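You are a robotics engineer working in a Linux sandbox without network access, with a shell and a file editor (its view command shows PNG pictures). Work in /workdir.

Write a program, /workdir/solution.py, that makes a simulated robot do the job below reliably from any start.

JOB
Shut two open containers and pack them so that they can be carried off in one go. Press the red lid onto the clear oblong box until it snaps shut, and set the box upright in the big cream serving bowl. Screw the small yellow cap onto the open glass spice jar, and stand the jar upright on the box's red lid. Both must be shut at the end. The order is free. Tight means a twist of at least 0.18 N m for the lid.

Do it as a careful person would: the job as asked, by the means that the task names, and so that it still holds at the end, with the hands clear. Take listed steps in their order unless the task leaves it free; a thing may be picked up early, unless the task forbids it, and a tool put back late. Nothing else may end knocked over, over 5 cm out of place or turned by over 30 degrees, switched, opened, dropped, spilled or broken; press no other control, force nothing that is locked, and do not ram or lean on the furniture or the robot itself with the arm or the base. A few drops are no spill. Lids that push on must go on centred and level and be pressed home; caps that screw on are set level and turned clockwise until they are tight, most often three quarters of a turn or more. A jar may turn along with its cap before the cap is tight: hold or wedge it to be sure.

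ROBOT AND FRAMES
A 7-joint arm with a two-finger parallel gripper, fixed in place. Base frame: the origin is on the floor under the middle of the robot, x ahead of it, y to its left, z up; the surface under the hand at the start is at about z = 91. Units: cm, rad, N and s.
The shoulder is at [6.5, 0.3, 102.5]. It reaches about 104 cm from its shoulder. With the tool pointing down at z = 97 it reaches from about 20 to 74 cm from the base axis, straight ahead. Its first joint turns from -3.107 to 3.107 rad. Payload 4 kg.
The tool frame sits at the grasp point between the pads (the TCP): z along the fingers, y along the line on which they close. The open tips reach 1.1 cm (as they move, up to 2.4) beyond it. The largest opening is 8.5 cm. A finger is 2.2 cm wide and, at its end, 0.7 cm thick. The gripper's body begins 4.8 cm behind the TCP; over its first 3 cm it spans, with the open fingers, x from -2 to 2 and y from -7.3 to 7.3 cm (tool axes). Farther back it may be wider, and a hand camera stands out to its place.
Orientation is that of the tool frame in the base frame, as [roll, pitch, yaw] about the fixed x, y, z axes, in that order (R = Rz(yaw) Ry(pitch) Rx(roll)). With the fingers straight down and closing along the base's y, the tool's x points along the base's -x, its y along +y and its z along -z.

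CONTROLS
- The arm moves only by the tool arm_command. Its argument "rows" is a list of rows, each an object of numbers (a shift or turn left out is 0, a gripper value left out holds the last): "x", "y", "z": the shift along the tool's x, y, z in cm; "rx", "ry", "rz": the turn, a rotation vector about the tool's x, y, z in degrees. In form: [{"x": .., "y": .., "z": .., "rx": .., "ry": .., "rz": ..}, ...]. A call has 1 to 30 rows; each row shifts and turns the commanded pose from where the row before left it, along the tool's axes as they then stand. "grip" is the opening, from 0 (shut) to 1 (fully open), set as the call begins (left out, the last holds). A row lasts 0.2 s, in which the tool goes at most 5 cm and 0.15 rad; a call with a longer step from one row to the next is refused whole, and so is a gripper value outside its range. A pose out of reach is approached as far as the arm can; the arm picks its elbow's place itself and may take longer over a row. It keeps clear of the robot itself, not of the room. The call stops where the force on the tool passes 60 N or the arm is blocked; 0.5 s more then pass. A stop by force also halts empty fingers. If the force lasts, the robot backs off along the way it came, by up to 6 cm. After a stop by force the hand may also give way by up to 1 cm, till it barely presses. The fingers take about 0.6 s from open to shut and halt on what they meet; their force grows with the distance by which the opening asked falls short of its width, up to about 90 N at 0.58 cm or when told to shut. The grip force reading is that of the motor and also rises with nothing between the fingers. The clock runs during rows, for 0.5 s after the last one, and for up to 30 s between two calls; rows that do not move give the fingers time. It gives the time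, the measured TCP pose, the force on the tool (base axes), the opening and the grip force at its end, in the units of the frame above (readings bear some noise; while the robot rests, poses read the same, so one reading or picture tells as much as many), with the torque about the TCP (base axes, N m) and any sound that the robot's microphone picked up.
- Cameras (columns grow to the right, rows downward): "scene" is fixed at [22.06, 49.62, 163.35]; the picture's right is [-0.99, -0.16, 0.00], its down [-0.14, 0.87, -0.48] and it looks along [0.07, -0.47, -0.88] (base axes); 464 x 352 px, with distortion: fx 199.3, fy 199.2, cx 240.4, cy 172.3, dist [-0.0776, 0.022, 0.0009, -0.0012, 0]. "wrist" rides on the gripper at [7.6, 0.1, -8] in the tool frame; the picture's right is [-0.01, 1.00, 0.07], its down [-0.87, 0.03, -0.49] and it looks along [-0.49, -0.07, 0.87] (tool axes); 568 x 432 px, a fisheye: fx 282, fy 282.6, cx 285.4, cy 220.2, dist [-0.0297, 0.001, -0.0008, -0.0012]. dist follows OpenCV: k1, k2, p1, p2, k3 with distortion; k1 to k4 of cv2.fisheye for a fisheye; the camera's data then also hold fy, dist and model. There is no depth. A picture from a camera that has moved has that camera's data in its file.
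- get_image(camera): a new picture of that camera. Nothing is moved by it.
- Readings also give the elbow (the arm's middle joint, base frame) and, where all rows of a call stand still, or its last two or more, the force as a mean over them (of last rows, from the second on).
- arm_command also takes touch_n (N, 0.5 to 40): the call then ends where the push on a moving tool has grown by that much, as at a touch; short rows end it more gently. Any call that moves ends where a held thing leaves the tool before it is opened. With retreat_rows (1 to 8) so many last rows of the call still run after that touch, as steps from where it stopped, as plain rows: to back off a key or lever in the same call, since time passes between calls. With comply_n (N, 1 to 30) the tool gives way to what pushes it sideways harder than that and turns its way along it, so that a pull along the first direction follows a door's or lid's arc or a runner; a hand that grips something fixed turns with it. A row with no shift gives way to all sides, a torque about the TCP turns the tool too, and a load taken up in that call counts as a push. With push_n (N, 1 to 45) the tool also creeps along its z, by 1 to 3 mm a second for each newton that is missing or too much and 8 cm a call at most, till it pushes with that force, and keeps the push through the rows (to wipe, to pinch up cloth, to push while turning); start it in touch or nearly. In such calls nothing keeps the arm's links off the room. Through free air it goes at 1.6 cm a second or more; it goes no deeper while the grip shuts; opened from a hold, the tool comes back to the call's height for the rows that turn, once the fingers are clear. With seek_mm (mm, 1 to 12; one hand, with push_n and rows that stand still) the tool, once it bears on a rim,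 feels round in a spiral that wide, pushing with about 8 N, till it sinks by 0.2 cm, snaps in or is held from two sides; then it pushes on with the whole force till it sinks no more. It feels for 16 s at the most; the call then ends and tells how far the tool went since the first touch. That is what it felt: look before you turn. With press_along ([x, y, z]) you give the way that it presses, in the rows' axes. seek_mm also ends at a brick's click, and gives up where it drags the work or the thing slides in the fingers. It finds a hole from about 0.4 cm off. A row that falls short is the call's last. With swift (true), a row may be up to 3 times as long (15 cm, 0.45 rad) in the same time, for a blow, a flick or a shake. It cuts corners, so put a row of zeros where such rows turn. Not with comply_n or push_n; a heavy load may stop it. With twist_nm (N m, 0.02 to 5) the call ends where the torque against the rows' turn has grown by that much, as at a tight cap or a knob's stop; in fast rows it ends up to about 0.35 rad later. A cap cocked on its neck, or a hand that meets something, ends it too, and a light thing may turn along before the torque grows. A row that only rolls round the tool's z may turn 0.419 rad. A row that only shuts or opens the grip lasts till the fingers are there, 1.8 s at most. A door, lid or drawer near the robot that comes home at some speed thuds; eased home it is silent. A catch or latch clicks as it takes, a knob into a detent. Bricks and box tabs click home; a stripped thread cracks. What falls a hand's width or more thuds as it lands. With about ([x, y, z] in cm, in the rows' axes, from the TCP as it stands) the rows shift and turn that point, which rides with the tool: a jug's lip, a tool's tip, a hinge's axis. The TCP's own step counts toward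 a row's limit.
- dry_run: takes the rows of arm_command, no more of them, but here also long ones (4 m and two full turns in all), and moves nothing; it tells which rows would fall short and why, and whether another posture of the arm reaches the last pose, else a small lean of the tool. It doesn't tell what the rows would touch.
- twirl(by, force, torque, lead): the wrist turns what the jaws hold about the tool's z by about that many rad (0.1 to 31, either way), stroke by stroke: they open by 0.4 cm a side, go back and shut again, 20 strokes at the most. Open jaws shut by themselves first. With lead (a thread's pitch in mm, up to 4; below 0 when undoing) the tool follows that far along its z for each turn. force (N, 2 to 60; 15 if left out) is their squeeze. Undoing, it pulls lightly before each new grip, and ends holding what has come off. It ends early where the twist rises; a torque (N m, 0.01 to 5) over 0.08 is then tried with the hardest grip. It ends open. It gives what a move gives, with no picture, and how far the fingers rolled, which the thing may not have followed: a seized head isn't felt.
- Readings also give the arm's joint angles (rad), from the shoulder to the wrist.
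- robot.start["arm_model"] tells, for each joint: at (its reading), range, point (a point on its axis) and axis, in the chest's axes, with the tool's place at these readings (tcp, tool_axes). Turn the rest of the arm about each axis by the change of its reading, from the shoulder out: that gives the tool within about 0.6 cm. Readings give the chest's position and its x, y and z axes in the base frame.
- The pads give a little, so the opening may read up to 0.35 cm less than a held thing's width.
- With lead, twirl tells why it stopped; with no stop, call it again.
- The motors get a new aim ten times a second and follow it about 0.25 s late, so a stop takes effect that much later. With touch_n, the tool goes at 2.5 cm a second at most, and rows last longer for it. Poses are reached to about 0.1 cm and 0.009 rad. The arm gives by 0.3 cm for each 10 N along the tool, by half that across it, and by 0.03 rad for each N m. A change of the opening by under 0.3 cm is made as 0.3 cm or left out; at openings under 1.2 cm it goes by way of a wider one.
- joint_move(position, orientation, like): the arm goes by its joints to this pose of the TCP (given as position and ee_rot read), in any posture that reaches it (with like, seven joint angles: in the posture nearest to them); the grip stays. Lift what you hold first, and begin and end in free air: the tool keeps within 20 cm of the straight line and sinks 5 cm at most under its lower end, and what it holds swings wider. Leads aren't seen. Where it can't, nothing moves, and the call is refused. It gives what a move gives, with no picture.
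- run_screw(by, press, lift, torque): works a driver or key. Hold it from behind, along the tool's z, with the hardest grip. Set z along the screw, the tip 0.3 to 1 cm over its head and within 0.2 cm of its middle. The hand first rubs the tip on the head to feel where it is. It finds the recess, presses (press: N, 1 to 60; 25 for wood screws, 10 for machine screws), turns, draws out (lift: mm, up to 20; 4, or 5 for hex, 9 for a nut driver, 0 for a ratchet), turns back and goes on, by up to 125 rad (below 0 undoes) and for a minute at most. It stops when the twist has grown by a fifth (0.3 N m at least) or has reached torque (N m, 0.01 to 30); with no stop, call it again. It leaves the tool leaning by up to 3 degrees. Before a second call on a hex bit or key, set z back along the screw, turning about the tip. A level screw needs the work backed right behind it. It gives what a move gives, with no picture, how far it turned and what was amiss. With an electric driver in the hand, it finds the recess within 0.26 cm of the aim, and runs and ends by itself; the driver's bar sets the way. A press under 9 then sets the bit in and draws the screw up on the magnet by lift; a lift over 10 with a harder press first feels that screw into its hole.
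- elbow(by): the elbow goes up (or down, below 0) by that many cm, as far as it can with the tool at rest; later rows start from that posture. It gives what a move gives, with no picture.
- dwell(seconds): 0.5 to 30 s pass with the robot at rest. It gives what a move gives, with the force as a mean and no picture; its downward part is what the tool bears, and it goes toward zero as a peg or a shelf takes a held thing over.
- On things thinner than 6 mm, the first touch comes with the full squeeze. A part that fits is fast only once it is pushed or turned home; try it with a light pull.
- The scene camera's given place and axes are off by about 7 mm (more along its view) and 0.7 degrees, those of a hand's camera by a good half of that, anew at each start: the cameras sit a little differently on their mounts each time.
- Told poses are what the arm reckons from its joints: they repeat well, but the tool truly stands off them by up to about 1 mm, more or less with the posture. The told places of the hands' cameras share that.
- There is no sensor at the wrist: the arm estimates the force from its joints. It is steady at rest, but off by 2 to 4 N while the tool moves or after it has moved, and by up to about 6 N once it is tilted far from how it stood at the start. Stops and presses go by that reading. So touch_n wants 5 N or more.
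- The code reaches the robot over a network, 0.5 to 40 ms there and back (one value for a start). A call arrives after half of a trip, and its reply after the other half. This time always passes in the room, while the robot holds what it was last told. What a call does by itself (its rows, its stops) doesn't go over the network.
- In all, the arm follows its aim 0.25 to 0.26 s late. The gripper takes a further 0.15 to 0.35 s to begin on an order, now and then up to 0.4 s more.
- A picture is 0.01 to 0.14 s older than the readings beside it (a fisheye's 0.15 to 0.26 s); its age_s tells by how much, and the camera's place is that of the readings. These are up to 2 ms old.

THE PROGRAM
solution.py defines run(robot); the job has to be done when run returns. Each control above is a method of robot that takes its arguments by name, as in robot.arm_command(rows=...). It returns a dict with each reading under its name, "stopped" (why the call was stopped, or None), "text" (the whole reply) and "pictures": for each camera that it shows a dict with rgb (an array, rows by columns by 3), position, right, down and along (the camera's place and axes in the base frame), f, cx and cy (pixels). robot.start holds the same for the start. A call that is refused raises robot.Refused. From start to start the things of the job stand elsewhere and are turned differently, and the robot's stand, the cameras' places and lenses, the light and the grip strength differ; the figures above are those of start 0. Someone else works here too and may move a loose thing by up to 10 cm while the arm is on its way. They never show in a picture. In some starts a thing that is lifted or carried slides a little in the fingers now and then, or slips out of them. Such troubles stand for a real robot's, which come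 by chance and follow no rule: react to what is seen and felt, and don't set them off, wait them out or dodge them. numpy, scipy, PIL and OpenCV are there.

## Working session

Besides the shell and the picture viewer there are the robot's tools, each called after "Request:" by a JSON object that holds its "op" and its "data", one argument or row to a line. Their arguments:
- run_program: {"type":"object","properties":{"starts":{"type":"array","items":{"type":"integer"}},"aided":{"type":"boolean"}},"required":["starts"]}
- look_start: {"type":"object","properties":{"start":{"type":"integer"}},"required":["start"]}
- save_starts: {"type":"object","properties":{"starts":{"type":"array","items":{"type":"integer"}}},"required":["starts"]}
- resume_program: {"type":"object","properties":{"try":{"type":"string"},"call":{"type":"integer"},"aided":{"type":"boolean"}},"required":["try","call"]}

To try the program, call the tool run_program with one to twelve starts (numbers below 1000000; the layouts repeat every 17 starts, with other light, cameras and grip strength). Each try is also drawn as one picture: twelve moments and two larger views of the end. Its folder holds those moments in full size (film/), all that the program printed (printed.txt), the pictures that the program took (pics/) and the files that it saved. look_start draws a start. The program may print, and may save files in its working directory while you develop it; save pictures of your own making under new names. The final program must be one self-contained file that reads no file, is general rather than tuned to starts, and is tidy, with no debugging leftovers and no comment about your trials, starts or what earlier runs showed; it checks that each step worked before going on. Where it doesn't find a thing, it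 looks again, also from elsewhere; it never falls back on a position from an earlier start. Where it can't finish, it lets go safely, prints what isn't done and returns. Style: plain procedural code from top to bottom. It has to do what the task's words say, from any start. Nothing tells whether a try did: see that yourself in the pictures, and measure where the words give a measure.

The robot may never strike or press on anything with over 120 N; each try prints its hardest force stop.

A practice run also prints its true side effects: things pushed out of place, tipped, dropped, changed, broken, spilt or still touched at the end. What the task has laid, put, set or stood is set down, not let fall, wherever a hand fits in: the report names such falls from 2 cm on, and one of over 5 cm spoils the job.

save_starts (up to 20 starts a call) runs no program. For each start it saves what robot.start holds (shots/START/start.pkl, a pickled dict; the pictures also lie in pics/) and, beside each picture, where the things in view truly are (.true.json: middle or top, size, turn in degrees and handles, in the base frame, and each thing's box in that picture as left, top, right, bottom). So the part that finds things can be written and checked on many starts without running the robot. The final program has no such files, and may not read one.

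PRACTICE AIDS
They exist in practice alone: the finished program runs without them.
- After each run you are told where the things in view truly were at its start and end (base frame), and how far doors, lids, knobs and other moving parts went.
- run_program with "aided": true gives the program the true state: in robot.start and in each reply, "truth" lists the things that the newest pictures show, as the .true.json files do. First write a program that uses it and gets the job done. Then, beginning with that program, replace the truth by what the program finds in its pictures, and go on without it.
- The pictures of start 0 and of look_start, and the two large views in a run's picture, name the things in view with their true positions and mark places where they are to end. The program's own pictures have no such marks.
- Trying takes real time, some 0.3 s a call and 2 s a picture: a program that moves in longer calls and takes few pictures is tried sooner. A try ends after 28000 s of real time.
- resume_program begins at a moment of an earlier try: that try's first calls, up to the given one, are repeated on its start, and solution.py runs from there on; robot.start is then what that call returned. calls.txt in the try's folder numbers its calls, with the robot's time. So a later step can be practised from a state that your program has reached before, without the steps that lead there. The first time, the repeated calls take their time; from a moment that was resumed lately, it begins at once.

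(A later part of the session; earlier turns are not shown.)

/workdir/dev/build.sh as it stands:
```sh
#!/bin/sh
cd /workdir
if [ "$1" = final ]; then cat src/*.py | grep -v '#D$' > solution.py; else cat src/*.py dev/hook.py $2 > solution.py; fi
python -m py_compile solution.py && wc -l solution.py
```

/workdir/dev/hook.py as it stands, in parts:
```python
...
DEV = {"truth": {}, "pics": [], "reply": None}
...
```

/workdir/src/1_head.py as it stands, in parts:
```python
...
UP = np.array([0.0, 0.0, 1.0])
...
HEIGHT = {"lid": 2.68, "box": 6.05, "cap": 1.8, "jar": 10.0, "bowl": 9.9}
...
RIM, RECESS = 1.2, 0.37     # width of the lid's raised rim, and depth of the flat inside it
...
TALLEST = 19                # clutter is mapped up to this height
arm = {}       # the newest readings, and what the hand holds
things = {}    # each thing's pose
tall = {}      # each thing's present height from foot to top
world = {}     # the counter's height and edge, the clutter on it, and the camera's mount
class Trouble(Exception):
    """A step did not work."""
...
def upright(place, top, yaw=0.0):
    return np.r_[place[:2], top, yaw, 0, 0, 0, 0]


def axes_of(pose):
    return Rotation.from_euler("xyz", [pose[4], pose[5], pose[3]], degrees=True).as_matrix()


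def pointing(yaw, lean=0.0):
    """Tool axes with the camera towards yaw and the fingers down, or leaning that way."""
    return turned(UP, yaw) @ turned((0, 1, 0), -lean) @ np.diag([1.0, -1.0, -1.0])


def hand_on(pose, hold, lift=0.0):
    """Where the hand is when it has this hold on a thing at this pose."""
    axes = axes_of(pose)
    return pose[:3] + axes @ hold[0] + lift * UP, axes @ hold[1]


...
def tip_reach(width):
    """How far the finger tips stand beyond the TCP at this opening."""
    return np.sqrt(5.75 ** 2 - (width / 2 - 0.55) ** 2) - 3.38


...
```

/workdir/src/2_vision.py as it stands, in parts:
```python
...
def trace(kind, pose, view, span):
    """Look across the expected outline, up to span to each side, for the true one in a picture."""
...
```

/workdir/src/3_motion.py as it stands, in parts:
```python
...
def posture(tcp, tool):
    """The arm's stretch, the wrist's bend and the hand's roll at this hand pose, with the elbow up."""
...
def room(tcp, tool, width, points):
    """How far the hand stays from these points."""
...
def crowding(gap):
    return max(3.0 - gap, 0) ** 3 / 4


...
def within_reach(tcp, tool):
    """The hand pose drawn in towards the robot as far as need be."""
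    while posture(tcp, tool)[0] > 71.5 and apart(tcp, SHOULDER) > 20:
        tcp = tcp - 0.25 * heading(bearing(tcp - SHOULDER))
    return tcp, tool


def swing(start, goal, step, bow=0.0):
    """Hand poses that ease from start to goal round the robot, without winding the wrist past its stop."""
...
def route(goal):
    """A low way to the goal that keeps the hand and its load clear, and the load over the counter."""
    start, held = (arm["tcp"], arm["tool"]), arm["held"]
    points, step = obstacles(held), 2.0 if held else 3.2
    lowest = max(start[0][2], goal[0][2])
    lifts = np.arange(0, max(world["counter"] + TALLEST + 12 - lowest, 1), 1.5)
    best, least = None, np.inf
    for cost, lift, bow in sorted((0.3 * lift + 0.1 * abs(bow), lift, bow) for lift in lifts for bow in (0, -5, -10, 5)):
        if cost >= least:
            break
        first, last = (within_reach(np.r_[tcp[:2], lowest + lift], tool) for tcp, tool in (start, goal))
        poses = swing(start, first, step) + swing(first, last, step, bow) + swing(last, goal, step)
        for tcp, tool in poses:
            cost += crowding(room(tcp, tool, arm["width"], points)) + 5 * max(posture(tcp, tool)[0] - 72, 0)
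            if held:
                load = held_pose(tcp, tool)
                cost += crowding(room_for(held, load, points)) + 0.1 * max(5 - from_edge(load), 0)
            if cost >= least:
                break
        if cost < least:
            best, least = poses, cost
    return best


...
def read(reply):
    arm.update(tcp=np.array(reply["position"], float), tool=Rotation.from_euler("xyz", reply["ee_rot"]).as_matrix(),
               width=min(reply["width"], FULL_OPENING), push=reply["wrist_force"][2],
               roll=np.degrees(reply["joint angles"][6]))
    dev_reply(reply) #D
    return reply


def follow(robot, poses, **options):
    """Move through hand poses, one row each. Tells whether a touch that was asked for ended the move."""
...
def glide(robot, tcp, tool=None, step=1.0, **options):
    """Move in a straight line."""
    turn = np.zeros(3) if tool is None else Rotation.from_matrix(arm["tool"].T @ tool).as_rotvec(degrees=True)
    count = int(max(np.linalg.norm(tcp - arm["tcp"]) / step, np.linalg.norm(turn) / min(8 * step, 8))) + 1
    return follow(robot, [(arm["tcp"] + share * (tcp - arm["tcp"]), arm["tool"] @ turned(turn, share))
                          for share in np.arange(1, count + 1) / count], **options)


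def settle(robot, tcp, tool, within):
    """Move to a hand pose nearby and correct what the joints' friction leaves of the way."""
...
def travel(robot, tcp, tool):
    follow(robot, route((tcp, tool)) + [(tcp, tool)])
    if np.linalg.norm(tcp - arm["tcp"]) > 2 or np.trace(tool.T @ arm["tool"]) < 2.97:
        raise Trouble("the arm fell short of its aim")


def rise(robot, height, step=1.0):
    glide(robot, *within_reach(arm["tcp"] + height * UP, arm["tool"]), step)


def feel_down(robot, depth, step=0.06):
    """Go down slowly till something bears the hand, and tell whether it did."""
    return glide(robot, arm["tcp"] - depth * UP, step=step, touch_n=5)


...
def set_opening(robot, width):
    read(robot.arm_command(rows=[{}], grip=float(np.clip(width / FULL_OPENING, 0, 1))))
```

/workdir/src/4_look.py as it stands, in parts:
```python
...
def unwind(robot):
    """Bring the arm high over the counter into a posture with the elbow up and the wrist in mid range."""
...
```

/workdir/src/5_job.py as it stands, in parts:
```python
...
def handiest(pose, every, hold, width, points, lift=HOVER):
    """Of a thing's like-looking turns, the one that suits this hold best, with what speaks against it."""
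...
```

```bash
cd /workdir && ls runs | tail -20; for d in runs/024_*; do echo == $d; cut -c1-260 $d/log.txt | head -70; done
```

```text
017_start111
017_start112
017_start113
017_start114
017_start115
017_start116
017_start117
017_start118
018_start2
019_start2
020_start2
021_start2
022_start2
023_start2
024_start0
024_start1
024_start3
024_start4
024_start5
024_start6
== runs/024_start0
 #8 survey lid [49.56 40.96 93.77] err [-0.21 -0.13  0.07 -0.43] [ 0.    0.   -0.15  0.  ] tilt 0
 #8 survey cap [46.89 -0.46 92.89] err [-0.11 -0.06  0.09  0.  ] [ 0.    0.   -0.01 -0.04] tilt 0
 #8 survey bowl [ 57.32 -26.95 100.99] err [-0.28 -0.15 -0.01 -0.  ] [ 0.    0.   -0.05 -0.14] tilt 0
 #8 survey box [71.6   6.2  97.14] err [-0.01 -0.71  0.14  0.  ] [0. 0. 0. 0.] tilt 0
 #8 survey jar [ 50.5   12.5  101.09] err [ 0.1  -0.5   0.09  0.  ] [0. 0. 0. 0.] tilt 0
 #10 spot r2.5 score 0.99 share 0.99 lid [49.62 41.09 93.87] err [-0.07 -0.15  0.17 -0.25] [-0.66  0.22  0.01 -0.  ] tilt 0
 #12 spot r2.5 score 0.34 share 0.82 box [70.86  5.98 97.14] err [-0.11  0.06  0.14 -0.72] [ 0.    0.   -0.06 -0.06] tilt 0
   choose lid [0.2, 0.2, 0.8, 0.8, 0.8, 0.8]
 #13 spot r3 score 0.61 share 1.00 lid [49.72 41.12 93.69] err [-0.01 -0.23 -0.01 -0.44] [-0.68  0.28  0.11  0.06] tilt 0
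  touch t 78.0 [49.75 41.16  4.52] F [2.3, -0.8, 0.2] Mz -0.1 w 0.0 q7 23 ('lid', [49.5, 41.2, 92.8], -108.0, 0) stopped in row 30: the force on the tool chan
  pinched t 85.7 [45.71 42.49  4.57] F [2.6, -1.3, 1.0] Mz -0.26 w 1.2 q7 19 ('lid', [49.7, 41.2, 92.8], -108.0, 0) 
   SLID lid [ 0.04 -0.22  1.  ] tilt 0 t 88.8 w 0.0
   !! t 88.8 ['stopped in row 1: the held thing left the tool; the commanded pose is now the measured one']
TROUBLE stopped in row 1: the held thing left the tool; the commanded pose is now the measured one
  trouble t 88.8 [45.69 42.51  5.72] F [1.5, -0.2, -0.5] Mz -0.21 w 0.0 q7 19 ('lid', [49.5, 41.3, 92.8], -108.0, 0) stopped in row 1: the held thing left the too
  after t 91.3 [45.69 42.51  5.71] F [1.5, -0.2, -0.6] Mz -0.21 w 0.0 q7 19 ('lid', [49.5, 41.3, 92.8], -108.0, 0) 
== runs/024_start1
 #8 survey lid [48.93 18.62 93.17] err [-0.05 -0.12 -0.33 -0.3 ] [ 0.    0.    0.01 -0.01] tilt 0
 #8 survey cap [ 45.62 -17.33  92.29] err [ 0.12 -0.03 -0.31 -0.  ] [ 0.    0.   -0.   -0.05] tilt 0
 #8 survey bowl [ 48.6  -35.9  100.39] err [-0.1   0.   -0.41 -0.  ] [ 0.    0.   -0.15 -0.09] tilt 0
 #8 survey box [47.   -0.8  96.54] err [-0.07 -0.07 -0.36  0.  ] [0. 0. 0. 0.] tilt 0
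 #8 survey jar [ 72.5  -30.5  100.49] err [-0.4  -0.2  -0.31  0.  ] [0. 0. 0. 0.] tilt 0
 #10 spot r2.5 score 1.00 share 1.00 lid [48.81 18.61 93.27] err [ 0.01 -0.01 -0.23 -0.34] [-0.37  0.01  0.02 -0.01] tilt 0
 #12 spot r2.5 score 0.65 share 0.89 box [46.87 -0.76 96.54] err [ 0.05 -0.01 -0.36 -0.33] [ 0.    0.   -0.01 -0.02] tilt 0
   choose lid [0.2, 0.3, 0.9, 0.9, 0.8, 0.9]
 #13 spot r3 score 0.59 share 0.65 lid [50.2  16.39 93.25] err [-2.62  0.06 -0.25 -0.39] [ 0.01 -0.3  -0.    0.  ] tilt 0
CHECK FAILED lid truly unmoved
TROUBLE the lid has moved
  trouble t 66.4 [48.77 18.64  7.05] F [-1.2, -2.3, 2.6] Mz 0.11 w 0.0 q7 -69 ('lid', [48.8, 18.6, 92.7], -56.0, 0) 
 #15 spot r2.5 score 0.99 share 1.00 lid [48.81 18.6  93.31] err [-0.01 -0.01 -0.19 -0.39] [-0.58 -0.18  0.01 -0.02] tilt 0
 #17 spot r2.5 score 0.64 share 0.89 box [46.88 -0.77 96.54] err [ 0.04 -0.01 -0.36 -0.34] [ 0.    0.   -0.02 -0.02] tilt 0
   choose lid [0.2, 0.3, 0.9, 0.9, 0.8, 0.9]
 #18 spot r3 score 0.59 share 0.65 lid [50.23 16.38 93.25] err [-2.64  0.03 -0.25 -0.41] [-0.01 -0.24 -0.    0.  ] tilt 0
CHECK FAILED lid truly unmoved
TROUBLE the lid has moved
  trouble t 87.8 [48.79 18.55  7.15] F [-1.2, -1.9, 2.1] Mz 0.13 w 0.0 q7 -72 ('lid', [48.8, 18.6, 92.7], -56.0, 0) 
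 #20 spot r2.5 score 0.99 share 1.00 lid [48.81 18.58 93.28] err [-0.02  0.   -0.22 -0.42] [-0.67 -0.2   0.01 -0.01] tilt 0
 #22 spot r2.5 score 0.63 share 0.89 box [46.88 -0.76 96.54] err [ 0.04 -0.01 -0.36 -0.31] [ 0.    0.   -0.02 -0.02] tilt 0
   choose lid [0.2, 0.3, 0.9, 0.9, 0.8, 0.9]
 #23 spot r3 score 0.59 share 0.65 lid [50.21 16.36 93.21] err [-2.65  0.07 -0.29 -0.41] [-0.01 -0.2  -0.    0.  ] tilt 0
CHECK FAILED lid truly unmoved
TROUBLE the lid has moved
  trouble t 109.3 [48.81 18.58  7.13] F [0.2, -0.2, 1.2] Mz 0.07 w 0.0 q7 -76 ('lid', [48.8, 18.6, 92.7], -56.0, 0) 
== runs/024_start3
 #8 survey lid [49.56 34.33 94.17] err [ 0.05 -0.04 -0.23 -0.36] [0.   0.   0.05 0.03] tilt 0
 #8 survey cap [49.85 -3.07 93.29] err [ 0.05  0.03 -0.21  0.  ] [ 0.    0.   -0.01 -0.05] tilt 0
 #8 survey bowl [ 54.07 -21.2  101.39] err [-0.13  0.   -0.31 -0.  ] [ 0.    0.   -0.06  0.02] tilt 0
 #8 survey box [49.4  12.6  97.54] err [ 0.01 -0.1  -0.26 -1.  ] [0. 0. 0. 0.] tilt 0
 #8 survey jar [ 70.5    9.25 101.49] err [-0.2   0.05 -0.21 -0.  ] [0. 0. 0. 0.] tilt 0
 #10 spot r2.5 score 0.99 share 1.00 lid [49.57 34.3  94.39] err [ 0.04 -0.06 -0.01 -0.42] [ 0.06  0.11 -0.01 -0.01] tilt 0
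 #12 spot r2.5 score 0.58 share 1.00 box [49.24 12.6  97.54] err [-0.    0.06 -0.26 -0.22] [ 0.    0.   -0.03  0.01] tilt 0
   choose lid [0.2, 0.6, 0.8, 1.4, 0.8, 1.4]
 #13 spot r3 score 0.63 share 1.00 lid [49.59 34.27 94.34] err [ 0.02 -0.09 -0.06 -0.55] [ 0.16 -0.05 -0.02 -0.03] tilt 0
  touch t 72.5 [49.59 34.3   4.82] F [-0.1, 0.7, 2.1] Mz 0.02 w 0.0 q7 24 ('lid', [49.6, 34.4, 93.5], -120.0, 0) stopped in row 27: the force on the tool chan
  pinched t 80.2 [53.33 32.01  4.9 ] F [-0.3, -0.1, 1.1] Mz 0.03 w 1.2 q7 29 ('lid', [49.7, 34.2, 93.5], -120.0, 0) 
 #14 spot r3 score 0.30 share 0.89 box [49.16 12.54 97.71] err [-0.08  0.14 -0.09 -0.27] [0.   0.   0.01 0.16] tilt 0
 #14 in hand share 1.00 lid [ 44.84  13.1  102.22] err [ 0.02 -0.24 -0.78 -0.04] [7.94 0.09 0.   0.  ] tilt 9
 #14    expected lid [ 44.73  13.08 102.14] err [-0.   -0.13 -0.86  0.51] [8.4  0.29 0.   0.  ] tilt 9
   stage False [0.   0.   1.04] 0.0 1 box [49.8, 12.1, 94.7] 0 1.2
  released t 96.9 [54.   11.64 10.49] F [0.2, -1.2, -0.8] Mz -0.02 w 2.52 q7 72 ('box', [49.8, 12.1, 94.7], 85.0, 0) ('lid', [49.7, 12.1, 97.8], -95.0, 0) 
 #15 spot r3 score 0.79 share 1.00 lid [49.61 11.87 98.4 ] err [-0.24  0.07 -0.2  -0.25] [-0.16 -0.89  0.17  0.02] tilt 0
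  touch t 109.4 [49.59 11.86  8.89] F [-0.5, -0.6, 0.2] Mz 0.12 w 0.0 q7 1 ('box', [49.8, 12.1, 94.7], 85.0, 0) ('lid', [49.7, 12.1, 97.8], -95.0, 0) stopped in row 30: the force on the tool chan
loose top 6.92 0
  pressed t 111.5 [49.67 11.85  8.83] F [-3.6, -1.5, 23.5] Mz 0.09 w 0.0 q7 1 ('box', [49.8, 12.1, 94.7], 85.0, 0) ('lid', [49.8, 12.1, 97.7], -95.0, 0) 
   !! t 113.6 ['heard: snap']
  pressed t 113.6 [49.62 11.85  8.71] F [-8.6, -2.6, 44.9] Mz 0.06 w 0.0 q7 1 ('box', [49.8, 12.1, 94.7], 85.0, 0) ('lid', [49.8, 12.1, 97.6], -95.0, 0) 
 #17 spot r2.5 score 0.88 share 0.96 bowl [ 54.01 -21.17 101.56] err [-0.19  0.03 -0.14 -0.  ] [ 0.    0.   -0.02 -0.01] tilt 0
 #19 spot r2.5 score 0.98 share 1.00 lid [49.76 12.   98.55] err [-0.11  0.03  0.05 -0.31] [-0.07  0.01  0.02  0.  ] tilt 0
   choose lid [0.1, 0.1, 0.7, 0.7, 0.7, 0.7]
 #20 spot r3 score 0.63 share 1.00 lid [49.8  12.07 98.69] err [-0.03 -0.01  0.19 -0.27] [-0.52 -0.08 -0.02 -0.04] tilt 0
  touch t 146.9 [49.8  12.02  8.77] F [0.0, -0.4, 0.7] Mz 0.01 w 0.0 q7 71 ('box', [49.8, 12.1, 94.7], 85.0, 0) ('lid', [49.8, 12.1, 97.6], -95.0, 0) stopped in row 28: the force on the tool chan
  pinched t 153.8 [45.59 12.44  8.87] F [1.9, -1.2, 0.3] Mz 0.14 w 1.2 q7 69 ('box', [49.9, 12.0, 94.7], 85.0, 0) ('lid', [49.9, 12.0, 97.6], -95.0, 0) 
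 #21 spot r3 score 0.56 share 0.91 bowl [ 53.82 -21.22 101.51] err [-0.38 -0.02 -0.19 -0.  ] [ 0.    0.    0.14 -0.14] tilt 0
 #21 in hand share 0.98 lid [ 54.03 -21.31 103.79] err [ 0.04  0.12 -0.11  0.16] [-0.84  0.75  0.    0.  ] tilt 1
 #21    expected lid [ 54.06 -21.16 103.83] err [ 0.05 -0.03 -0.07  0.22] [-0.09  0.4   0.    0.  ] tilt 1
  over goal t 164.2 [ 55.1  -17.02  11.88] F [0.5, -0.9, -0.6] Mz 0.17 w 1.2 q7 15 ('box', [53.9, -21.2, 97.8], -15.0, 0) ('lid', [54.0, -21.2, 100.7], 165.0, 0) ('bowl', [54.2, -21.2, 96.7], 88.0, 0) 
  down t 168.2 [ 55.12 -17.02  11.27] F [1.0, -1.2, -0.1] Mz 0.22 w 1.2 q7 15 ('box', [53.9, -21.2, 97.2], -15.0, 1) ('lid', [54.0, -21.2, 100.1], 165.0, 1) ('bowl', [54.0, -21.2, 96.7], 89.0, 0) stopped in row 17: the force on the tool chan
  released t 170.3 [ 55.12 -17.01  12.53] F [0.1, -0.1, 0.6] Mz -0.11 w 2.56 q7 15 ('box', [53.9, -21.2, 97.2], -15.0, 1) ('lid', [54.0, -21.2, 100.1], 165.0, 1) ('bowl', [54.0, -21.2, 96.7], 89.0, 0) 
   !! t 172.5 ['out of reach, approached as far as the arm can: row 6 (row 6: joint 6 at its end (1 is at the shoulder); short by 0.5 cm and 0.017 rad)']
 #23 spot r2.5 score 0.74 share 0.91 jar [ 70.71   8.99 101.66] err [ 0.01 -0.21 -0.04 -0.  ] [0. 0. 0. 0.] tilt 0
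   choose jar [0.3, 0.2, 0.5]
 #24 spot r3 score 0.68 share 0.75 jar [ 70.61   9.03 101.66] err [-0.09 -0.17 -0.04 -0.  ] [0. 0. 0. 0.] tilt 0
  over goal t 203.0 [62.02  5.03  7.08] F [2.9, 0.5, -2.0] Mz 0.0 w 4.2 q7 -12 ('jar', [62.3, 5.0, 97.5], 11.0, 0) 
  down t 207.3 [62.05  4.97  6.34] F [2.6, 0.9, 0.5] Mz 0.2 w 4.2 q7 -12 ('jar', [62.3, 4.9, 96.7], 11.0, 0) stopped in row 19: the force on the tool chan
  released t 211.0 [57.9   4.95 13.31] F [2.3, 0.0, 1.6] Mz 0.08 w 7.48 q7 -11 ('jar', [62.3, 5.0, 96.7], 11.0, 0) 
 #26 spot r2.5 score 0.98 share 1.00 cap [49.77 -3.08 93.46] err [-0.03  0.02 -0.04  0.  ] [ 0.    0.   -0.   -0.06] tilt 0
centre cost jar 0.09
 #27 spot r3 score 0.76 share 0.66 jar [ 62.37   4.68 101.7 ] err [ 0.07 -0.32 -0.   -0.  ] [0. 0. 0. 0.] tilt 0
 #27 centred jar [ 62.08   4.98 101.7 ] err [-0.07  0.05 -0.   -0.  ] [0. 0. 0. 0.] tilt 0
  released t 247.2 [62.01  4.97 13.45] F [0.1, 1.4, 0.1] Mz 0.04 w 7.56 q7 36 ('jar', [62.1, 4.9, 96.7], 10.0, 0) 
centre cost cap 17.16
 #28 spot r3 score 1.00 share 1.00 cap [49.81 -3.16 93.46] err [ 0.01 -0.06 -0.04  0.  ] [0.   0.   0.01 0.01] tilt 0
 #28 centred cap [49.83 -3.15 93.46] err [-0.06  0.06 -0.04  0.  ] [0. 0. 0. 0.] tilt 0
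 #29 spot r3 score 0.73 share 0.75 jar [ 61.26   6.31 101.7 ] err [-0.84  1.41 -0.   -0.  ] [0. 0. 0. 0.] tilt 0
CHECK FAILED jar truly unmoved
 #31 spot r2.5 score 0.73 share 0.48 jar [ 62.16   4.76 101.7 ] err [ 0.06 -0.14 -0.   -0.  ] [0. 0. 0. 0.] tilt 0
 #32 spot r3 score 0.71 share 0.67 jar [ 61.53   5.8  101.7 ] err [-0.57  0.9  -0.   -0.  ] [0. 0. 0. 0.] tilt 0
CHECK FAILED jar truly unmoved
 #34 spot r2.5 score 0.73 share 0.48 jar [ 62.2    4.74 101.7 ] err [ 0.1  -0.16 -0.   -0.  ] [0. 0. 0. 0.] tilt 0
 #35 spot r3 score 0.71 share 0.37 jar [ 61.38   5.9  101.7 ] err [-0.72  1.   -0.   -0.  ] [0. 0. 0. 0.] tilt 0
CHECK FAILED jar truly unmoved
 #37 spot r2.5 score 0.73 share 0.53 jar [ 62.17   4.73 101.7 ] err [ 0.07 -0.17 -0.   -0.  ] [0. 0. 0. 0.] tilt 0
TROUBLE the jar keeps moving
  trouble t 317.9 [58.85 12.04 24.26] F [1.0, -0.3, 1.0] Mz 0.0 w 3.89 q7 -76 ('jar', [62.1, 4.9, 96.7], 10.0, 0) ('cap', [58.9, 12.0, 114.3], 148.0, 0) 
  after t 320.5 [58.85 12.04 24.26] F [1.0, -0.3, 1.0] Mz 0.0 w 3.89 q7 -76 ('jar', [62.1, 4.9, 96.7], 10.0, 0) ('cap', [58.9, 12.0, 114.3], 148.0, 0) 
== runs/024_start4
 #8 survey lid [42.73 30.09 93.94] err [ 0.09 -0.01  0.54 -0.37] [ 0.    0.   -0.02 -0.  ] tilt 0
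 #8 survey cap [ 50.73 -14.07  93.06] err [-0.07  0.03  0.46 -0.  ] [ 0.    0.   -0.03 -0.05] tilt 0
 #8 survey bowl [ 47.3  -40.3  101.16] err [-0.3   0.1   0.36  0.  ] [ 0.    0.    0.01 -0.14] tilt 0
 #8 survey box [44.4  24.   97.31] err [29.21  9.95  0.51 11.  ] [0. 0. 0. 0.] tilt 0
 #8 survey jar [ 70.    -6.   101.26] err [-0.2  -0.1   0.46 -0.  ] [0. 0. 0. 0.] tilt 0
 #10 spot r2.5 score 0.95 share 1.00 lid [42.75 30.05 93.78] err [ 0.06 -0.04  0.38 -0.03] [0.66 0.37 0.05 0.02] tilt 0
 #12 spot r2.5 score 0.20 share 0.31 box [43.09 22.87 97.31] err [26.13 15.94  0.51  1.61] [ 0.    0.    0.21 -0.  ] tilt 0
 #12 spot r13 score 0.27 share 0.53 box [35.11 19.7  97.31] err [22.27 25.03  0.51 -0.84] [ 0.    0.   -0.01 -0.13] tilt 0
 #14 spot r2.5 score 0.16 share 0.41 box [37.09 21.23 97.31] err [ -3.04  32.98   0.51 -52.03] [ 0.    0.   -0.04  0.01] tilt 0
 #14 spot r13 score 0.23 share 0.52 box [37.52 26.29 97.31] err [ 25.68 -26.15   0.51  82.75] [ 0.    0.   -0.04 -0.14] tilt 0
 #24 spot r2.5 score 0.21 share 0.33 box [43.4  22.48 97.31] err [25.08 16.65  0.51 -0.66] [ 0.    0.   -0.21 -0.15] tilt 0
 #24 spot r13 score 0.24 share 0.45 box [35.92 19.15 97.31] err [19.43 26.09  0.51 -6.04] [ 0.    0.    0.01 -0.05] tilt 0
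 #34 spot r2.5 score 0.19 share 0.32 box [68.76 -1.96 97.31] err [ 0.87 -8.53  0.51 -3.21] [ 0.    0.   -0.22 -0.16] tilt 0
 #34 spot r13 score 0.26 share 0.90 box [60.28 -2.45 97.31] err [ 0.05 -0.08  0.51 -0.28] [ 0.    0.   -0.1   0.01] tilt 0
 #44 spot r2.5 score 0.19 share 0.33 box [75.81 40.78 97.31] err [ 42.13 -18.51   0.51   2.89] [ 0.    0.   -0.11  0.02] tilt 0
 #44 spot r13 score 0.22 share 0.35 box [85.23 35.7  97.31] err [ 38.16 -25.09   0.51  -0.92] [0.   0.   0.14 0.  ] tilt 0
 #54 spot r2.5 score 0.24 share 0.45 box [86.05 34.02 97.31] err [ 34.91 -27.98   0.51   2.42] [ 0.    0.    0.16 -0.16] tilt 0
 #54 spot r13 score 0.24 share 0.45 box [86.08 33.83 97.31] err [ 34.52 -28.24   0.51   2.81] [ 0.    0.   -0.03 -0.17] tilt 0
TROUBLE the box is nowhere to be seen
  trouble t 284.0 [61.06 20.15 27.93] F [0.0, -3.2, 0.3] Mz 0.27 w 8.53 q7 62 
 #64 spot r2.5 score 0.95 share 1.00 lid [42.75 30.07 93.79] err [ 0.08 -0.03  0.39 -0.04] [0.68 0.43 0.04 0.01] tilt 0
 #66 spot r2.5 score 0.18 share 0.24 box [75.79 48.64 97.31] err [ 42.2  -32.83   0.51  19.93] [ 0.    0.   -0.05 -0.18] tilt 0
 #66 spot r13 score 0.22 share 0.28 box [75.33 35.19 97.31] err [ 38.12 -14.01   0.51  -2.7 ] [ 0.    0.   -0.07  0.13] tilt 0
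 #76 spot r2.5 score 0.17 share 0.15 box [ 62.09 -62.89  97.31] err [-52.63  29.66   0.51  30.19] [ 0.    0.   -0.12 -0.01] tilt 0
 #76 spot r13 score 0.27 share 0.31 box [ 70.19 -52.    97.31] err [-41.17 -29.24   0.51 -24.98] [ 0.    0.    0.02 -0.09] tilt 0
 #86 spot r2.5 score 0.24 share 0.33 box [85.92 33.45 97.31] err [ 34.61 -27.49   0.51   1.88] [ 0.    0.   -0.02 -0.08] tilt 0
 #86 spot r13 score 0.28 share 0.36 box [97.48 31.83 97.31] err [37.65 33.93  0.51 89.61] [ 0.    0.   -0.03 -0.18] tilt 0
 #96 spot r2.5 score 0.21 share 0.31 box [43.22 22.82 97.31] err [26.15 15.67  0.51  1.93] [ 0.    0.   -0.17  0.01] tilt 0
 #96 spot r13 score 0.22 share 0.39 box [38.89 24.2  97.31] err [-17.79  29.16   0.51 -83.79] [ 0.    0.   -0.2  -0.06] tilt 0
 #106 spot r2.5 score 0.20 share 0.36 box [76.25 39.61 97.31] err [ 41.25 -18.17   0.51   1.9 ] [ 0.    0.   -0.05  0.01] tilt 0
 #106 spot r13 score 0.23 share 0.33 box [84.86 35.47 97.31] err [ 36.05 -27.38   0.51   3.22] [ 0.    0.    0.04 -0.12] tilt 0
 #116 spot r2.5 score 0.18 share 0.34 box [72.3  44.07 97.31] err [ 27.64  39.39   0.51 -70.51] [ 0.    0.   -0.   -0.07] tilt 0
 #116 spot r13 score 0.24 share 0.33 box [85.01 36.46 97.31] err [ 38.11 -26.09   0.51   0.9 ] [ 0.    0.   -0.01  0.1 ] tilt 0
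TROUBLE the box is nowhere to be seen
  trouble t 585.2 [61.01 20.14 27.96] F [0.5, -0.2, -1.0] Mz -0.06 w 8.53 q7 65 
 #126 spot r2.5 score 0.95 share 1.00 lid [42.75 30.05 93.76] err [ 0.06 -0.04  0.36 -0.02] [0.81 0.33 0.05 0.02] tilt 0
 #128 spot r2.5 score 0.15 share 0.33 box [38.44 16.46 97.31] err [25.81 12.92  0.51 21.34] [ 0.    0.   -0.1  -0.03] tilt 0
 #128 spot r13 score 0.23 share 0.35 box [41.49 20.53 97.31] err [24.02 17.42  0.51  2.13] [ 0.    0.    0.02 -0.04] tilt 0
 #138 spot r2.5 score 0.21 share 0.34 box [43.21 22.36 97.31] err [24.88 16.97  0.51 -0.95] [ 0.    0.    0.16 -0.14] tilt 0
 #138 spot r13 score 0.25 share 0.49 box [35.1  20.04 97.31] err [23.71 24.    0.51  1.74] [ 0.    0.   -0.04 -0.24] tilt 0
 #148 spot r2.5 score 0.23 share 0.31 box [85.95 33.36 97.31] err [ 34.53 -27.52   0.51   1.87] [ 0.    0.   -0.11 -0.1 ] tilt 0
 #148 spot r13 score 0.29 share 0.33 box [97.66 32.04 97.31] err [37.76 34.21  0.51 89.5 ] [ 0.    0.   -0.28  0.06] tilt 0
 #158 spot r2.5 score 0.19 share 0.16 box [ 61.9  -63.24  97.31] err [-51.21  32.71   0.51  33.16] [ 0.    0.    0.05 -0.19] tilt 0
 #158 spot r13 score 0.24 share 0.21 box [ 72.93 -47.93  97.31] err [-25.84 -39.47   0.51 -42.13] [ 0.    0.   -0.01 -0.03] tilt 0
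 #168 spot r2.5 score 0.19 share 0.24 box [74.12 49.16 97.31] err [ 46.6  -26.28   0.51  13.34] [ 0.    0.   -0.17  0.06] tilt 0
 #168 spot r13 score 0.25 share 0.30 box [84.19 35.94 97.31] err [ 41.67 -17.8    0.51  -9.85] [0.   0.   0.17 0.18] tilt 0
 #178 spot r2.5 score 0.16 share 0.19 box [70.   -1.76 97.31] err [ 2.02 -9.62  0.51 -8.56] [ 0.    0.   -0.3   0.11] tilt 0
 #178 spot r13 score 0.20 share 0.34 box [69.49  5.32 97.31] err [ 9.05 -8.09  0.51 -9.13] [ 0.    0.   -0.13 -0.34] tilt 0
TROUBLE the box is nowhere to be seen
  trouble t 886.0 [60.92 20.15 28.01] F [0.0, -1.6, -0.5] Mz 0.11 w 8.53 q7 61 
== runs/024_start5
 #8 survey lid [51.13 25.92 94.05] err [ 0.15 -0.21 -0.45  0.11] [ 0.    0.    0.03 -0.01] tilt 0
 #8 survey cap [54.09 -9.4  93.17] err [ 0.19 -0.   -0.43  0.  ] [ 0.    0.   -0.03 -0.03] tilt 0
 #8 survey bowl [ 50.01 -36.22 101.27] err [-0.09 -0.12 -0.53  0.  ] [ 0.    0.   -0.06 -0.07] tilt 0
 #8 survey box [55.    5.8  97.42] err [ 0.22 -0.04 -0.38  1.  ] [0. 0. 0. 0.] tilt 0
 #8 survey jar [ 64.5  -15.25 101.37] err [-0.1   0.05 -0.43 -0.  ] [0. 0. 0. 0.] tilt 0
 #10 spot r2.5 score 0.99 share 1.00 lid [51.01 25.78 94.31] err [ 0.07 -0.04 -0.19 -0.11] [-0.36 -0.33 -0.01 -0.04] tilt 0
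 #12 spot r2.5 score 0.60 share 0.99 box [54.7   5.6  97.42] err [-0.14 -0.02 -0.38 -0.06] [0.   0.   0.1  0.04] tilt 0
   choose lid [0.2, 0.2, 0.8, 0.8, 0.8, 0.8]
 #13 spot r3 score 0.57 share 0.50 lid [50.   28.39 94.13] err [ 2.86 -0.17 -0.37 -0.16] [ 0.02  0.36 -0.   -0.  ] tilt 0
CHECK FAILED lid truly unmoved
TROUBLE the lid has moved
  trouble t 68.0 [50.94 25.78  7.23] F [1.5, 0.7, 2.4] Mz 0.07 w 0.0 q7 66 ('lid', [51.0, 25.7, 93.6], -66.0, 0) 
 #15 spot r2.5 score 0.98 share 1.00 lid [50.98 25.82 94.4 ] err [ 0.12 -0.03 -0.1  -0.09] [-0.67  0.07 -0.04 -0.05] tilt 0
 #17 spot r2.5 score 0.62 share 0.81 box [54.69  5.62 97.42] err [-0.14 -0.   -0.38  0.18] [0.  0.  0.1 0. ] tilt 0
   choose lid [0.2, 0.2, 0.8, 0.8, 0.8, 0.8]
 #18 spot r3 score 0.58 share 1.00 lid [51.16 25.63 94.16] err [-0.12 -0.12 -0.34 -0.14] [-0.58 -0.4   0.15  0.02] tilt 0
  touch t 97.2 [51.12 25.72  5.21] F [-1.1, 1.6, 1.8] Mz 0.03 w 0.0 q7 68 ('lid', [51.0, 25.7, 93.6], -66.0, 0) stopped in row 24: the force on the tool chan
TROUBLE the fingers missed the lid
  trouble t 107.0 [47.18 23.84  5.27] F [-0.5, 0.8, 1.8] Mz -0.07 w 0.0 q7 66 ('lid', [50.7, 25.7, 94.1], -65.0, 13) 
 #20 spot r2.5 score 0.97 share 1.00 lid [51.17 25.97 94.39] err [ 0.03 -0.09 -0.11 -0.16] [-0.63 -0.21 -0.04 -0.05] tilt 0
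 #22 spot r2.5 score 0.62 share 1.00 box [54.68  5.6  97.42] err [-0.15 -0.01 -0.38 -0.07] [0.   0.   0.1  0.04] tilt 0
   choose lid [0.2, 0.2, 0.8, 0.8, 0.8, 0.8]
 #23 spot r3 score 0.58 share 1.00 lid [51.31 25.84 94.12] err [-0.15 -0.17 -0.38  0.29] [-0.52 -0.12  0.15  0.05] tilt 0
  touch t 135.9 [51.31 25.87  5.24] F [0.8, 1.1, 2.4] Mz -0.18 w 0.0 q7 70 ('lid', [51.1, 25.9, 93.6], -65.0, 0) stopped in row 22: the force on the tool chan
  pinched t 142.5 [47.43 24.15  5.3 ] F [2.6, 2.7, 2.4] Mz -0.2 w 1.2 q7 69 ('lid', [51.3, 26.0, 93.6], -65.0, 0) 
   SLID lid [0.13 2.54 7.56] tilt 0 t 144.8 w 0.0
   !! t 144.8 ['stopped in row 5: the held thing left the tool; the commanded pose is now the measured one']
TROUBLE stopped in row 5: the held thing left the tool; the commanded pose is now the measured one
  trouble t 144.8 [47.4  24.09 12.5 ] F [0.8, 2.4, -0.4] Mz -0.19 w 0.0 q7 72 ('lid', [53.5, 27.1, 93.9], -66.0, 0) stopped in row 5: the held thing left the too
   SLID lid [-0.01  0.02  0.29] tilt 0 t 147.3 w 0.0
  after t 147.3 [47.39 24.09 12.5 ] F [0.7, 2.7, -0.4] Mz -0.23 w 0.0 q7 72 ('lid', [53.5, 27.1, 93.6], -66.0, 0) 
== runs/024_start6
 #8 survey lid [59.39 26.05 93.27] err [ 0.19  0.    0.37 -0.17] [ 0.    0.   -0.01 -0.04] tilt 0
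 #8 survey cap [ 48.46 -12.01  92.39] err [0.06 0.09 0.39 0.  ] [ 0.    0.   -0.03 -0.06] tilt 0
 #8 survey bowl [ 55.67 -29.84 100.49] err [-0.13  0.16  0.29  0.  ] [ 0.    0.   -0.06  0.04] tilt 0
 #8 survey box [60.   -0.6  96.64] err [-0.01  0.1   0.44  0.  ] [0. 0. 0. 0.] tilt 0
 #8 survey jar [ 71.   -52.25 100.59] err [ 23.7  -59.95   0.39  -0.  ] [0. 0. 0. 0.] tilt 0
 #10 spot r2.5 score 0.99 share 1.00 lid [59.45 26.03 93.13] err [ 0.14 -0.04  0.23 -0.21] [-0.15 -0.48  0.04  0.01] tilt 0
 #12 spot r2.5 score 0.59 share 0.99 box [60.07 -0.51 96.64] err [ 0.09  0.04  0.44 -0.26] [ 0.    0.   -0.12 -0.02] tilt 0
   choose lid [0.3, 0.3, 0.9, 0.9, 0.9, 0.9]
 #13 spot r3 score 0.61 share 0.64 lid [60.9  23.84 93.19] err [-2.49  0.02  0.29 -0.31] [ 0.01 -0.09 -0.    0.01] tilt 0
CHECK FAILED lid truly unmoved
TROUBLE the lid has moved
  trouble t 70.0 [59.47 26.08  6.91] F [-1.3, -0.6, -0.6] Mz 0.17 w 0.0 q7 -84 ('lid', [59.5, 25.9, 92.0], -55.0, 0) 
 #15 spot r2.5 score 1.00 share 1.00 lid [59.45 26.02 93.21] err [ 0.13 -0.03  0.31 -0.26] [-0.62 -0.47  0.03 -0.01] tilt 0
 #17 spot r2.5 score 0.53 share 1.00 box [60.08 -0.54 96.64] err [ 0.05  0.03  0.44 -0.19] [ 0.    0.   -0.1  -0.02] tilt 0
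   choose lid [0.3, 0.3, 0.9, 0.9, 0.9, 0.9]
 #18 spot r3 score 0.60 share 1.00 lid [59.29 26.05 93.1 ] err [ 0.24  0.08  0.2  -0.31] [-1.4   0.14  0.13  0.05] tilt 0
  touch t 100.8 [59.37 26.12  4.34] F [-1.8, 0.4, 0.7] Mz 0.33 w 0.0 q7 -83 ('lid', [59.5, 25.9, 92.0], -55.0, 0) stopped in row 30: the force on the tool chan
  pinched t 107.2 [55.84 23.63  4.4 ] F [-2.2, -1.6, -1.1] Mz 0.21 w 1.2 q7 -83 ('lid', [59.4, 25.9, 92.0], -55.0, 0) 
   MOVED jar [47.3, 7.7, 95.2] 43.0 -> [45.7, 7.9, 95.2] 43.0 0 t 113.7 tcp [ 60.16   2.82 103.69]
   SLID lid [ 0.04 -5.74  6.98] tilt 113 t 113.7 w 0.0
   !! t 113.7 ['stopped in row 25: the held thing left the tool; the commanded pose is now the measured one']
TROUBLE stopped in row 25: the held thing left the tool; the commanded pose is now the measured one
  trouble t 113.7 [60.16  2.82 13.41] F [-0.9, -3.4, -2.1] Mz 0.05 w 0.0 q7 55 ('box', [60.1, -0.6, 93.2], 87.0, 0) stopped in row 25: the held thing left the to
  after t 116.2 [60.16  2.83 13.42] F [-0.8, -3.2, -2.4] Mz -0.02 w 0.0 q7 54 ('box', [60.1, -0.6, 93.2], 87.0, 0) 
```

```bash
cd /workdir && cat dev/x1.py | head -60; cat runs/024_start0/calls.txt | tail -12 | cut -c1-250; ls runs/024_start6 runs/024_start6/film
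```

```text
def run(robot):
    dev_start(robot)
    arm.update(held=None); tall.update(HEIGHT)
    world.update(counter=91.25, mount=np.zeros(6), clutter=np.zeros((0, 3)))
    read(robot.start)
    T = DEV["truth"]
    things["box"] = upright(np.array(T["box"]["centre"]), 97.3, T["box"]["yaw"])
    things["lid"] = things["box"].copy()
    hold = (np.array([0, -4.3, 2.03]), pointing(0))
    if hand_on(things["box"], hold)[1][:, 0] @ arm["tool"][:, 0] < 0: hold = (hold[0], pointing(180))
    arm.update(held="lid", hold=hold)
    A = axes_of(things["box"])
    far = ((0.7, 0.4, 3.7, 0, 4), (0.7, 0.4, 2.65, 0, 4), (-0.2, 0.4, 2.65, 0, 4), (-0.55, 0.4, 2.25, 0, 0), (-0.45, 0.75, 1.9, -8, 0), (-0.45, -0.15, 1.9, -8, 0), (-0.45, -0.55, 1.1, 0, 0))
    near = tuple((a, -b, h, -r, p) for a, b, h, r, p in far)
    errs = [(0, 0, 0), (.25, .25, 1.5), (-.25, .25, -1.5), (.25, -.25, -2.5), (-.25, -.25, 2.5), (0, 0, 1), (.1, -.1, -1), (0, 0, 0)]
    for n, e in enumerate(errs):
      for name, S in (("far", far), ("near", near)):
        if n % 2: S = tuple((-a, b, h, r, -p) for a, b, h, r, p in S)
        things["box"] = upright(np.array(T["box"]["centre"]) + A @ [e[0], e[1], 0], 97.3, T["box"]["yaw"] + e[2])
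        settle(robot, *hand_on(over_box(*S[0]), hold), 0.08)
        poses = [hand_on(over_box(*s), hold) for a, b in zip(S, S[1:]) for s in np.linspace(a, b, 6)[1:]]
        hit = follow(robot, poses, touch_n=6)
        print(name, e, hit, (np.array(T["lid"]["centre"]) - T["box"]["centre"]) @ A - [0, 0, 2.2], wrap(T["box"]["yaw"] - T["lid"]["yaw"], 180), T["box"]["tilt"], T["lid"]["tilt"], arm["push"], arm["width"], end=" ")
        rise(robot, 2.6, 0.4); print(T["box"]["centre"])
30 71.4 s arm_command
31 78.0 s arm_command
32 78.9 s arm_command
33 80.2 s arm_command
34 82.5 s arm_command
35 83.7 s arm_command
36 84.4 s arm_command
37 85.7 s arm_command
38 86.6 s arm_command
39 88.8 s arm_command
40 91.3 s dwell
41 91.4 s get_image
runs/024_start6:
calls.txt
film
film.png
log.txt
pics
printed.txt
solution.py
views.pkl

runs/024_start6/film:
00_0s.png
01_9s.png
02_21s.png
03_28s.png
04_47s.png
05_53s.png
06_70s.png
07_79s.png
08_93s.png
09_101s.png
10_114s.png
11_116s.png
```

```bash
cd /workdir && cat > dev/x2.py <<'EOF'

def run(robot):
    arm.update(held=None); tall.update(HEIGHT)
    world.update(counter=91.25, mount=np.zeros(6), clutter=np.zeros((0, 3)), edge=(0, 35))
    read(robot.start)
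    T = DEV["truth"]
    world["counter"] = T["lid"]["foot_top_z"][0]
    unwind(robot)
    rng = np.random.default_rng(1)
    def lid():
        return upright(np.array(T["lid"]["centre"]), world["counter"] + 2.68, T["lid"]["yaw"])
    def st():
        off = (np.array(T["lid"]["centre"]) - arm["tcp"]) @ arm["tool"]
        return "[%.1f %.1f %.2f t%d w%.2f]" % (*off, T["lid"]["tilt"], arm["width"])
    home = lid()
    for trial, (dz, grip) in enumerate([(0.06, 0)] * 3 + [(0.06, 1.0)] * 2 + [(0.06, 0)]):
        hold = (np.array([0, -4.26, tip_reach(0) - RECESS + dz]), pointing(0))
        things["lid"] = handiest(lid(), 180, hold, 2.5, np.zeros((0, 3)))[1]
        tool = hand_on(things["lid"], hold)[1]
        if trial == 0:
            set_opening(robot, 0)
            travel(robot, things["lid"][:3] + 3.5 * UP, tool)
            feel_down(robot, 2.6)
            top = arm["tcp"][2] - tip_reach(0) + RECESS
            rise(robot, 1.2)
        things["lid"][2] = top
        e = rng.uniform(-0.2, 0.2, 2); things["lid"][:2] += e
        set_opening(robot, 2.5)
        settle(robot, *hand_on(things["lid"], hold, 1.0), 0.1)
        settle(robot, *hand_on(things["lid"], hold), (0.12, 0.12, 0.03))
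        z = arm["tcp"][2] - (top + tip_reach(0) - RECESS)
        out = [st()]
        set_opening(robot, grip)
        out.append(st()); base = arm["tcp"].copy()
        try:
            if arm["width"] > 0.9:
                rise(robot, 0.8, 0.4); out.append(st())
                read(robot.arm_command(rows=[{}] * 10)); out.append(st())
                rise(robot, 4, 1.0); out.append(st())
                read(robot.arm_command(rows=[{}] * 25)); out.append(st())
                follow(robot, [(arm["tcp"] + k * UP, arm["tool"]) for k in (1, 3, 5, 7, 8, 7, 5, 3, 1, 0)]); out.append(st())
                glide(robot, base + 0.1 * UP, step=0.5); out.append(st())
        except Trouble as t:
            out.append(str(t)[:40] + st())
        print(trial, "e %.2f" % (axes_of(things["lid"])[:2, 1] @ e), "z %.2f" % z, grip, *out)
        set_opening(robot, 2.5); rise(robot, 1.5)
        read(robot.arm_command(rows=[{}] * 5))
        if T["lid"]["tilt"] > 3: print("tilted", T["lid"]); break
EOF
dev/build.sh dev dev/x2.py
```

```text
1194 solution.py
```

Request:
{"op": "run_program", "data": {
  "starts": [0,5,6],
  "aided": true
}}

```text
start 0: the program crashed; ended at 16 s after 4 calls; force stops 0; side effects: none; picture: runs/025_start0/film.png
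truly, at the start (base frame, cm): food box middle [70.9, 6.1, 94.0], turned -81.0 degrees; serving bowl top [57.6, -26.8, 91.8], turned 74.0 degrees; cumin jar middle [50.4, 13.0, 96.0], turned -9.0 degrees; lid middle [49.5, 41.2, 92.8], turned -108.0 degrees; lid middle [47.0, -0.4, 91.9], turned -37.0 degrees; serving bowl middle [57.6, -26.8, 96.0], turned 74.0 degrees; pepper mill head middle [64.9, 25.2, 105.3], turned to 0.0 degrees (shut 0.0, open 360.0); salt shaker middle [68.6, 18.7, 95.4], turned -56.0 degrees; pepper mill middle [64.9, 25.2, 96.9], turned -47.0 degrees
truly, at the end (base frame, cm): food box middle [70.9, 6.1, 94.0], turned -81.0 degrees; serving bowl top [57.6, -26.8, 91.8], turned 74.0 degrees; cumin jar middle [50.4, 13.0, 96.0], turned -9.0 degrees; lid middle [49.5, 41.2, 92.8], turned -108.0 degrees; pepper mill head middle [64.9, 25.2, 105.3], turned to 0.0 degrees (shut 0.0, open 360.0); pepper mill middle [64.9, 25.2, 96.9], turned -47.0 degrees; salt shaker middle [68.6, 18.7, 95.4], turned -56.0 degrees; potato masher middle [71.2, 41.7, 94.0], turned 104.0 degrees
truly, parts that move: pepper mill head turns from 0 (shut) to 360 (open) degrees: 0 at the start, 0 to 0 on the way, 0 at the end
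   !! t 16.0 ['out of reach, approached as far as the arm can: row 16 (row 16: joint 6 at its end (1 is at the shoulder); short by 1.0 cm and 0.035 rad)']
Traceback (most recent call last):
  File "solution.py", line 1168, in run
    travel(robot, things["lid"][:3] + 3.5 * UP, tool)
    ~~~~~~^^^^^^^^^^^^^^^^^^^^^^^^^^^^^^^^^^^^^^^^^^^
  File "solution.py", line 555, in travel
    raise Trouble("the arm fell short of its aim")
<run_path>.Trouble: the arm fell short of its aim

start 5: the program crashed; ended at 19 s after 5 calls; force stops 0; side effects: none; picture: runs/025_start5/film.png
truly, at the start (base frame, cm): food box middle [54.8, 5.7, 94.8], turned -145.0 degrees; serving bowl top [50.1, -36.1, 92.6], turned 98.0 degrees; cumin jar middle [64.6, -15.3, 96.8], turned 79.0 degrees; lid middle [51.0, 25.7, 93.6], turned -66.0 degrees; serving bowl middle [50.1, -36.1, 96.8], turned 98.0 degrees; lid middle [53.9, -9.4, 92.7], turned -78.0 degrees
truly, at the end (base frame, cm): food box middle [54.8, 5.7, 94.8], turned -145.0 degrees; lid middle [51.0, 25.7, 93.6], turned -66.0 degrees; pepper mill middle [71.4, 13.7, 97.7], turned -105.0 degrees; pepper mill head middle [71.4, 13.7, 106.1], turned to 0.0 degrees (shut 0.0, open 360.0); salt shaker middle [70.7, 5.0, 96.2], turned -132.0 degrees; potato masher middle [77.0, 35.0, 94.8], turned 106.0 degrees; lid middle [53.9, -9.4, 92.7], turned -78.0 degrees; fork middle [84.9, 35.7, 92.9], turned 94.0 degrees; shot glass middle [82.1, 51.4, 94.9], turned -63.0 degrees
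truly, parts that move: pepper mill head turns from 0 (shut) to 360 (open) degrees: 0 at the start, 0 to 0 on the way, 0 at the end
   !! t 16.2 ['out of reach, approached as far as the arm can: row 28 (row 28: joint 6 at its end (1 is at the shoulder); short by 2.0 cm and 0.087 rad)']
Traceback (most recent call last):
  File "solution.py", line 1168, in run
    travel(robot, things["lid"][:3] + 3.5 * UP, tool)
    ~~~~~~^^^^^^^^^^^^^^^^^^^^^^^^^^^^^^^^^^^^^^^^^^^
  File "solution.py", line 555, in travel
    raise Trouble("the arm fell short of its aim")
<run_path>.Trouble: the arm fell short of its aim

start 6: the program crashed; ended at 16 s after 4 calls; force stops 0; side effects: none; picture: runs/025_start6/film.png
truly, at the start (base frame, cm): food box middle [60.1, -0.6, 93.2], turned 87.0 degrees; serving bowl top [55.8, -30.0, 91.0], turned -6.0 degrees; cumin jar middle [47.3, 7.7, 95.2], turned 43.0 degrees; lid middle [59.5, 25.9, 92.0], turned -55.0 degrees; serving bowl middle [55.8, -30.0, 95.2], turned -6.0 degrees; lid middle [48.4, -12.1, 91.1], turned -80.0 degrees
truly, at the end (base frame, cm): food box middle [60.1, -0.6, 93.2], turned 87.0 degrees; cumin jar middle [47.3, 7.7, 95.2], turned 43.0 degrees; lid middle [59.5, 25.9, 92.0], turned -55.0 degrees; pepper mill head middle [79.9, 16.2, 104.5], turned to 0.0 degrees (shut 0.0, open 360.0); pepper mill middle [79.9, 16.2, 96.1], turned -47.0 degrees; salt shaker middle [76.1, 6.9, 94.6], turned -58.0 degrees; potato masher middle [77.3, 39.1, 93.2], turned 110.0 degrees
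truly, parts that move: pepper mill head turns from 0 (shut) to 360 (open) degrees: 0 at the start, 0 to 0 on the way, 0 at the end
   !! t 15.6 ['out of reach, approached as far as the arm can: row 19 (row 19: joint 6 at its end (1 is at the shoulder); short by 0.9 cm and 0.017 rad)']
Traceback (most recent call last):
  File "solution.py", line 1168, in run
    travel(robot, things["lid"][:3] + 3.5 * UP, tool)
    ~~~~~~^^^^^^^^^^^^^^^^^^^^^^^^^^^^^^^^^^^^^^^^^^^
  File "solution.py", line 555, in travel
    raise Trouble("the arm fell short of its aim")
<run_path>.Trouble: the arm fell short of its aim
```

```bash
cd /workdir && python - <<'EOF'
import re
s = open('src/3_motion.py').read()
old = s[s.index("    lowest = max(start[0][2], goal[0][2])"):s.index("            if held:\n                load")]
new = '''    lowest = min(start[0][2], goal[0][2])
    lifts = np.arange(1.5, max(world["counter"] + TALLEST + 12 - lowest, 2), 1.5)
    best, least = None, np.inf
    for cost, lift, bow in sorted((0.2 * lift + 0.1 * abs(bow), lift, bow) for lift in lifts for bow in (0, -5, -10, 5)):
        if cost >= least:
            break
        first, last = (within_reach(np.r_[tcp[:2], max(tcp[2], lowest + lift)], tool) for tcp, tool in (start, goal))
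        poses = swing(start, first, step) + swing(first, last, step, bow) + swing(last, goal, step)
        for tcp, tool in poses:
            stretch, bend, _ = posture(tcp, tool)
            cost += crowding(room(tcp, tool, arm["width"], points)) + 5 * max(stretch - 72, 0) + max(bend - 116, 0)
'''
s = s.replace(old, new)
s = s.replace('''    follow(robot, route((tcp, tool)) + [(tcp, tool)])
    if np.linalg.norm(tcp - arm["tcp"]) > 2 or np.trace(tool.T @ arm["tool"]) < 2.97:
        raise Trouble("the arm fell short of its aim")
''', '''    for _ in range(2):
        follow(robot, route((tcp, tool)) + [(tcp, tool)])
        if np.linalg.norm(tcp - arm["tcp"]) < 1 and np.trace(tool.T @ arm["tool"]) > 2.995:
            return
    raise Trouble("the arm fell short of its aim")
''')
open('src/3_motion.py', 'w').write(s)
EOF
dev/build.sh dev dev/x2.py; python - <<'EOF'
import pickle
s = pickle.load(open('/workdir/shots/0/start.pkl','rb'))
for j in s['arm_model']['joints'] if 'joints' in s['arm_model'] else s['arm_model']: print(j)
EOF
```

```text
1197 solution.py
at
range
point
axis
slides
tcp
tool_axes
```

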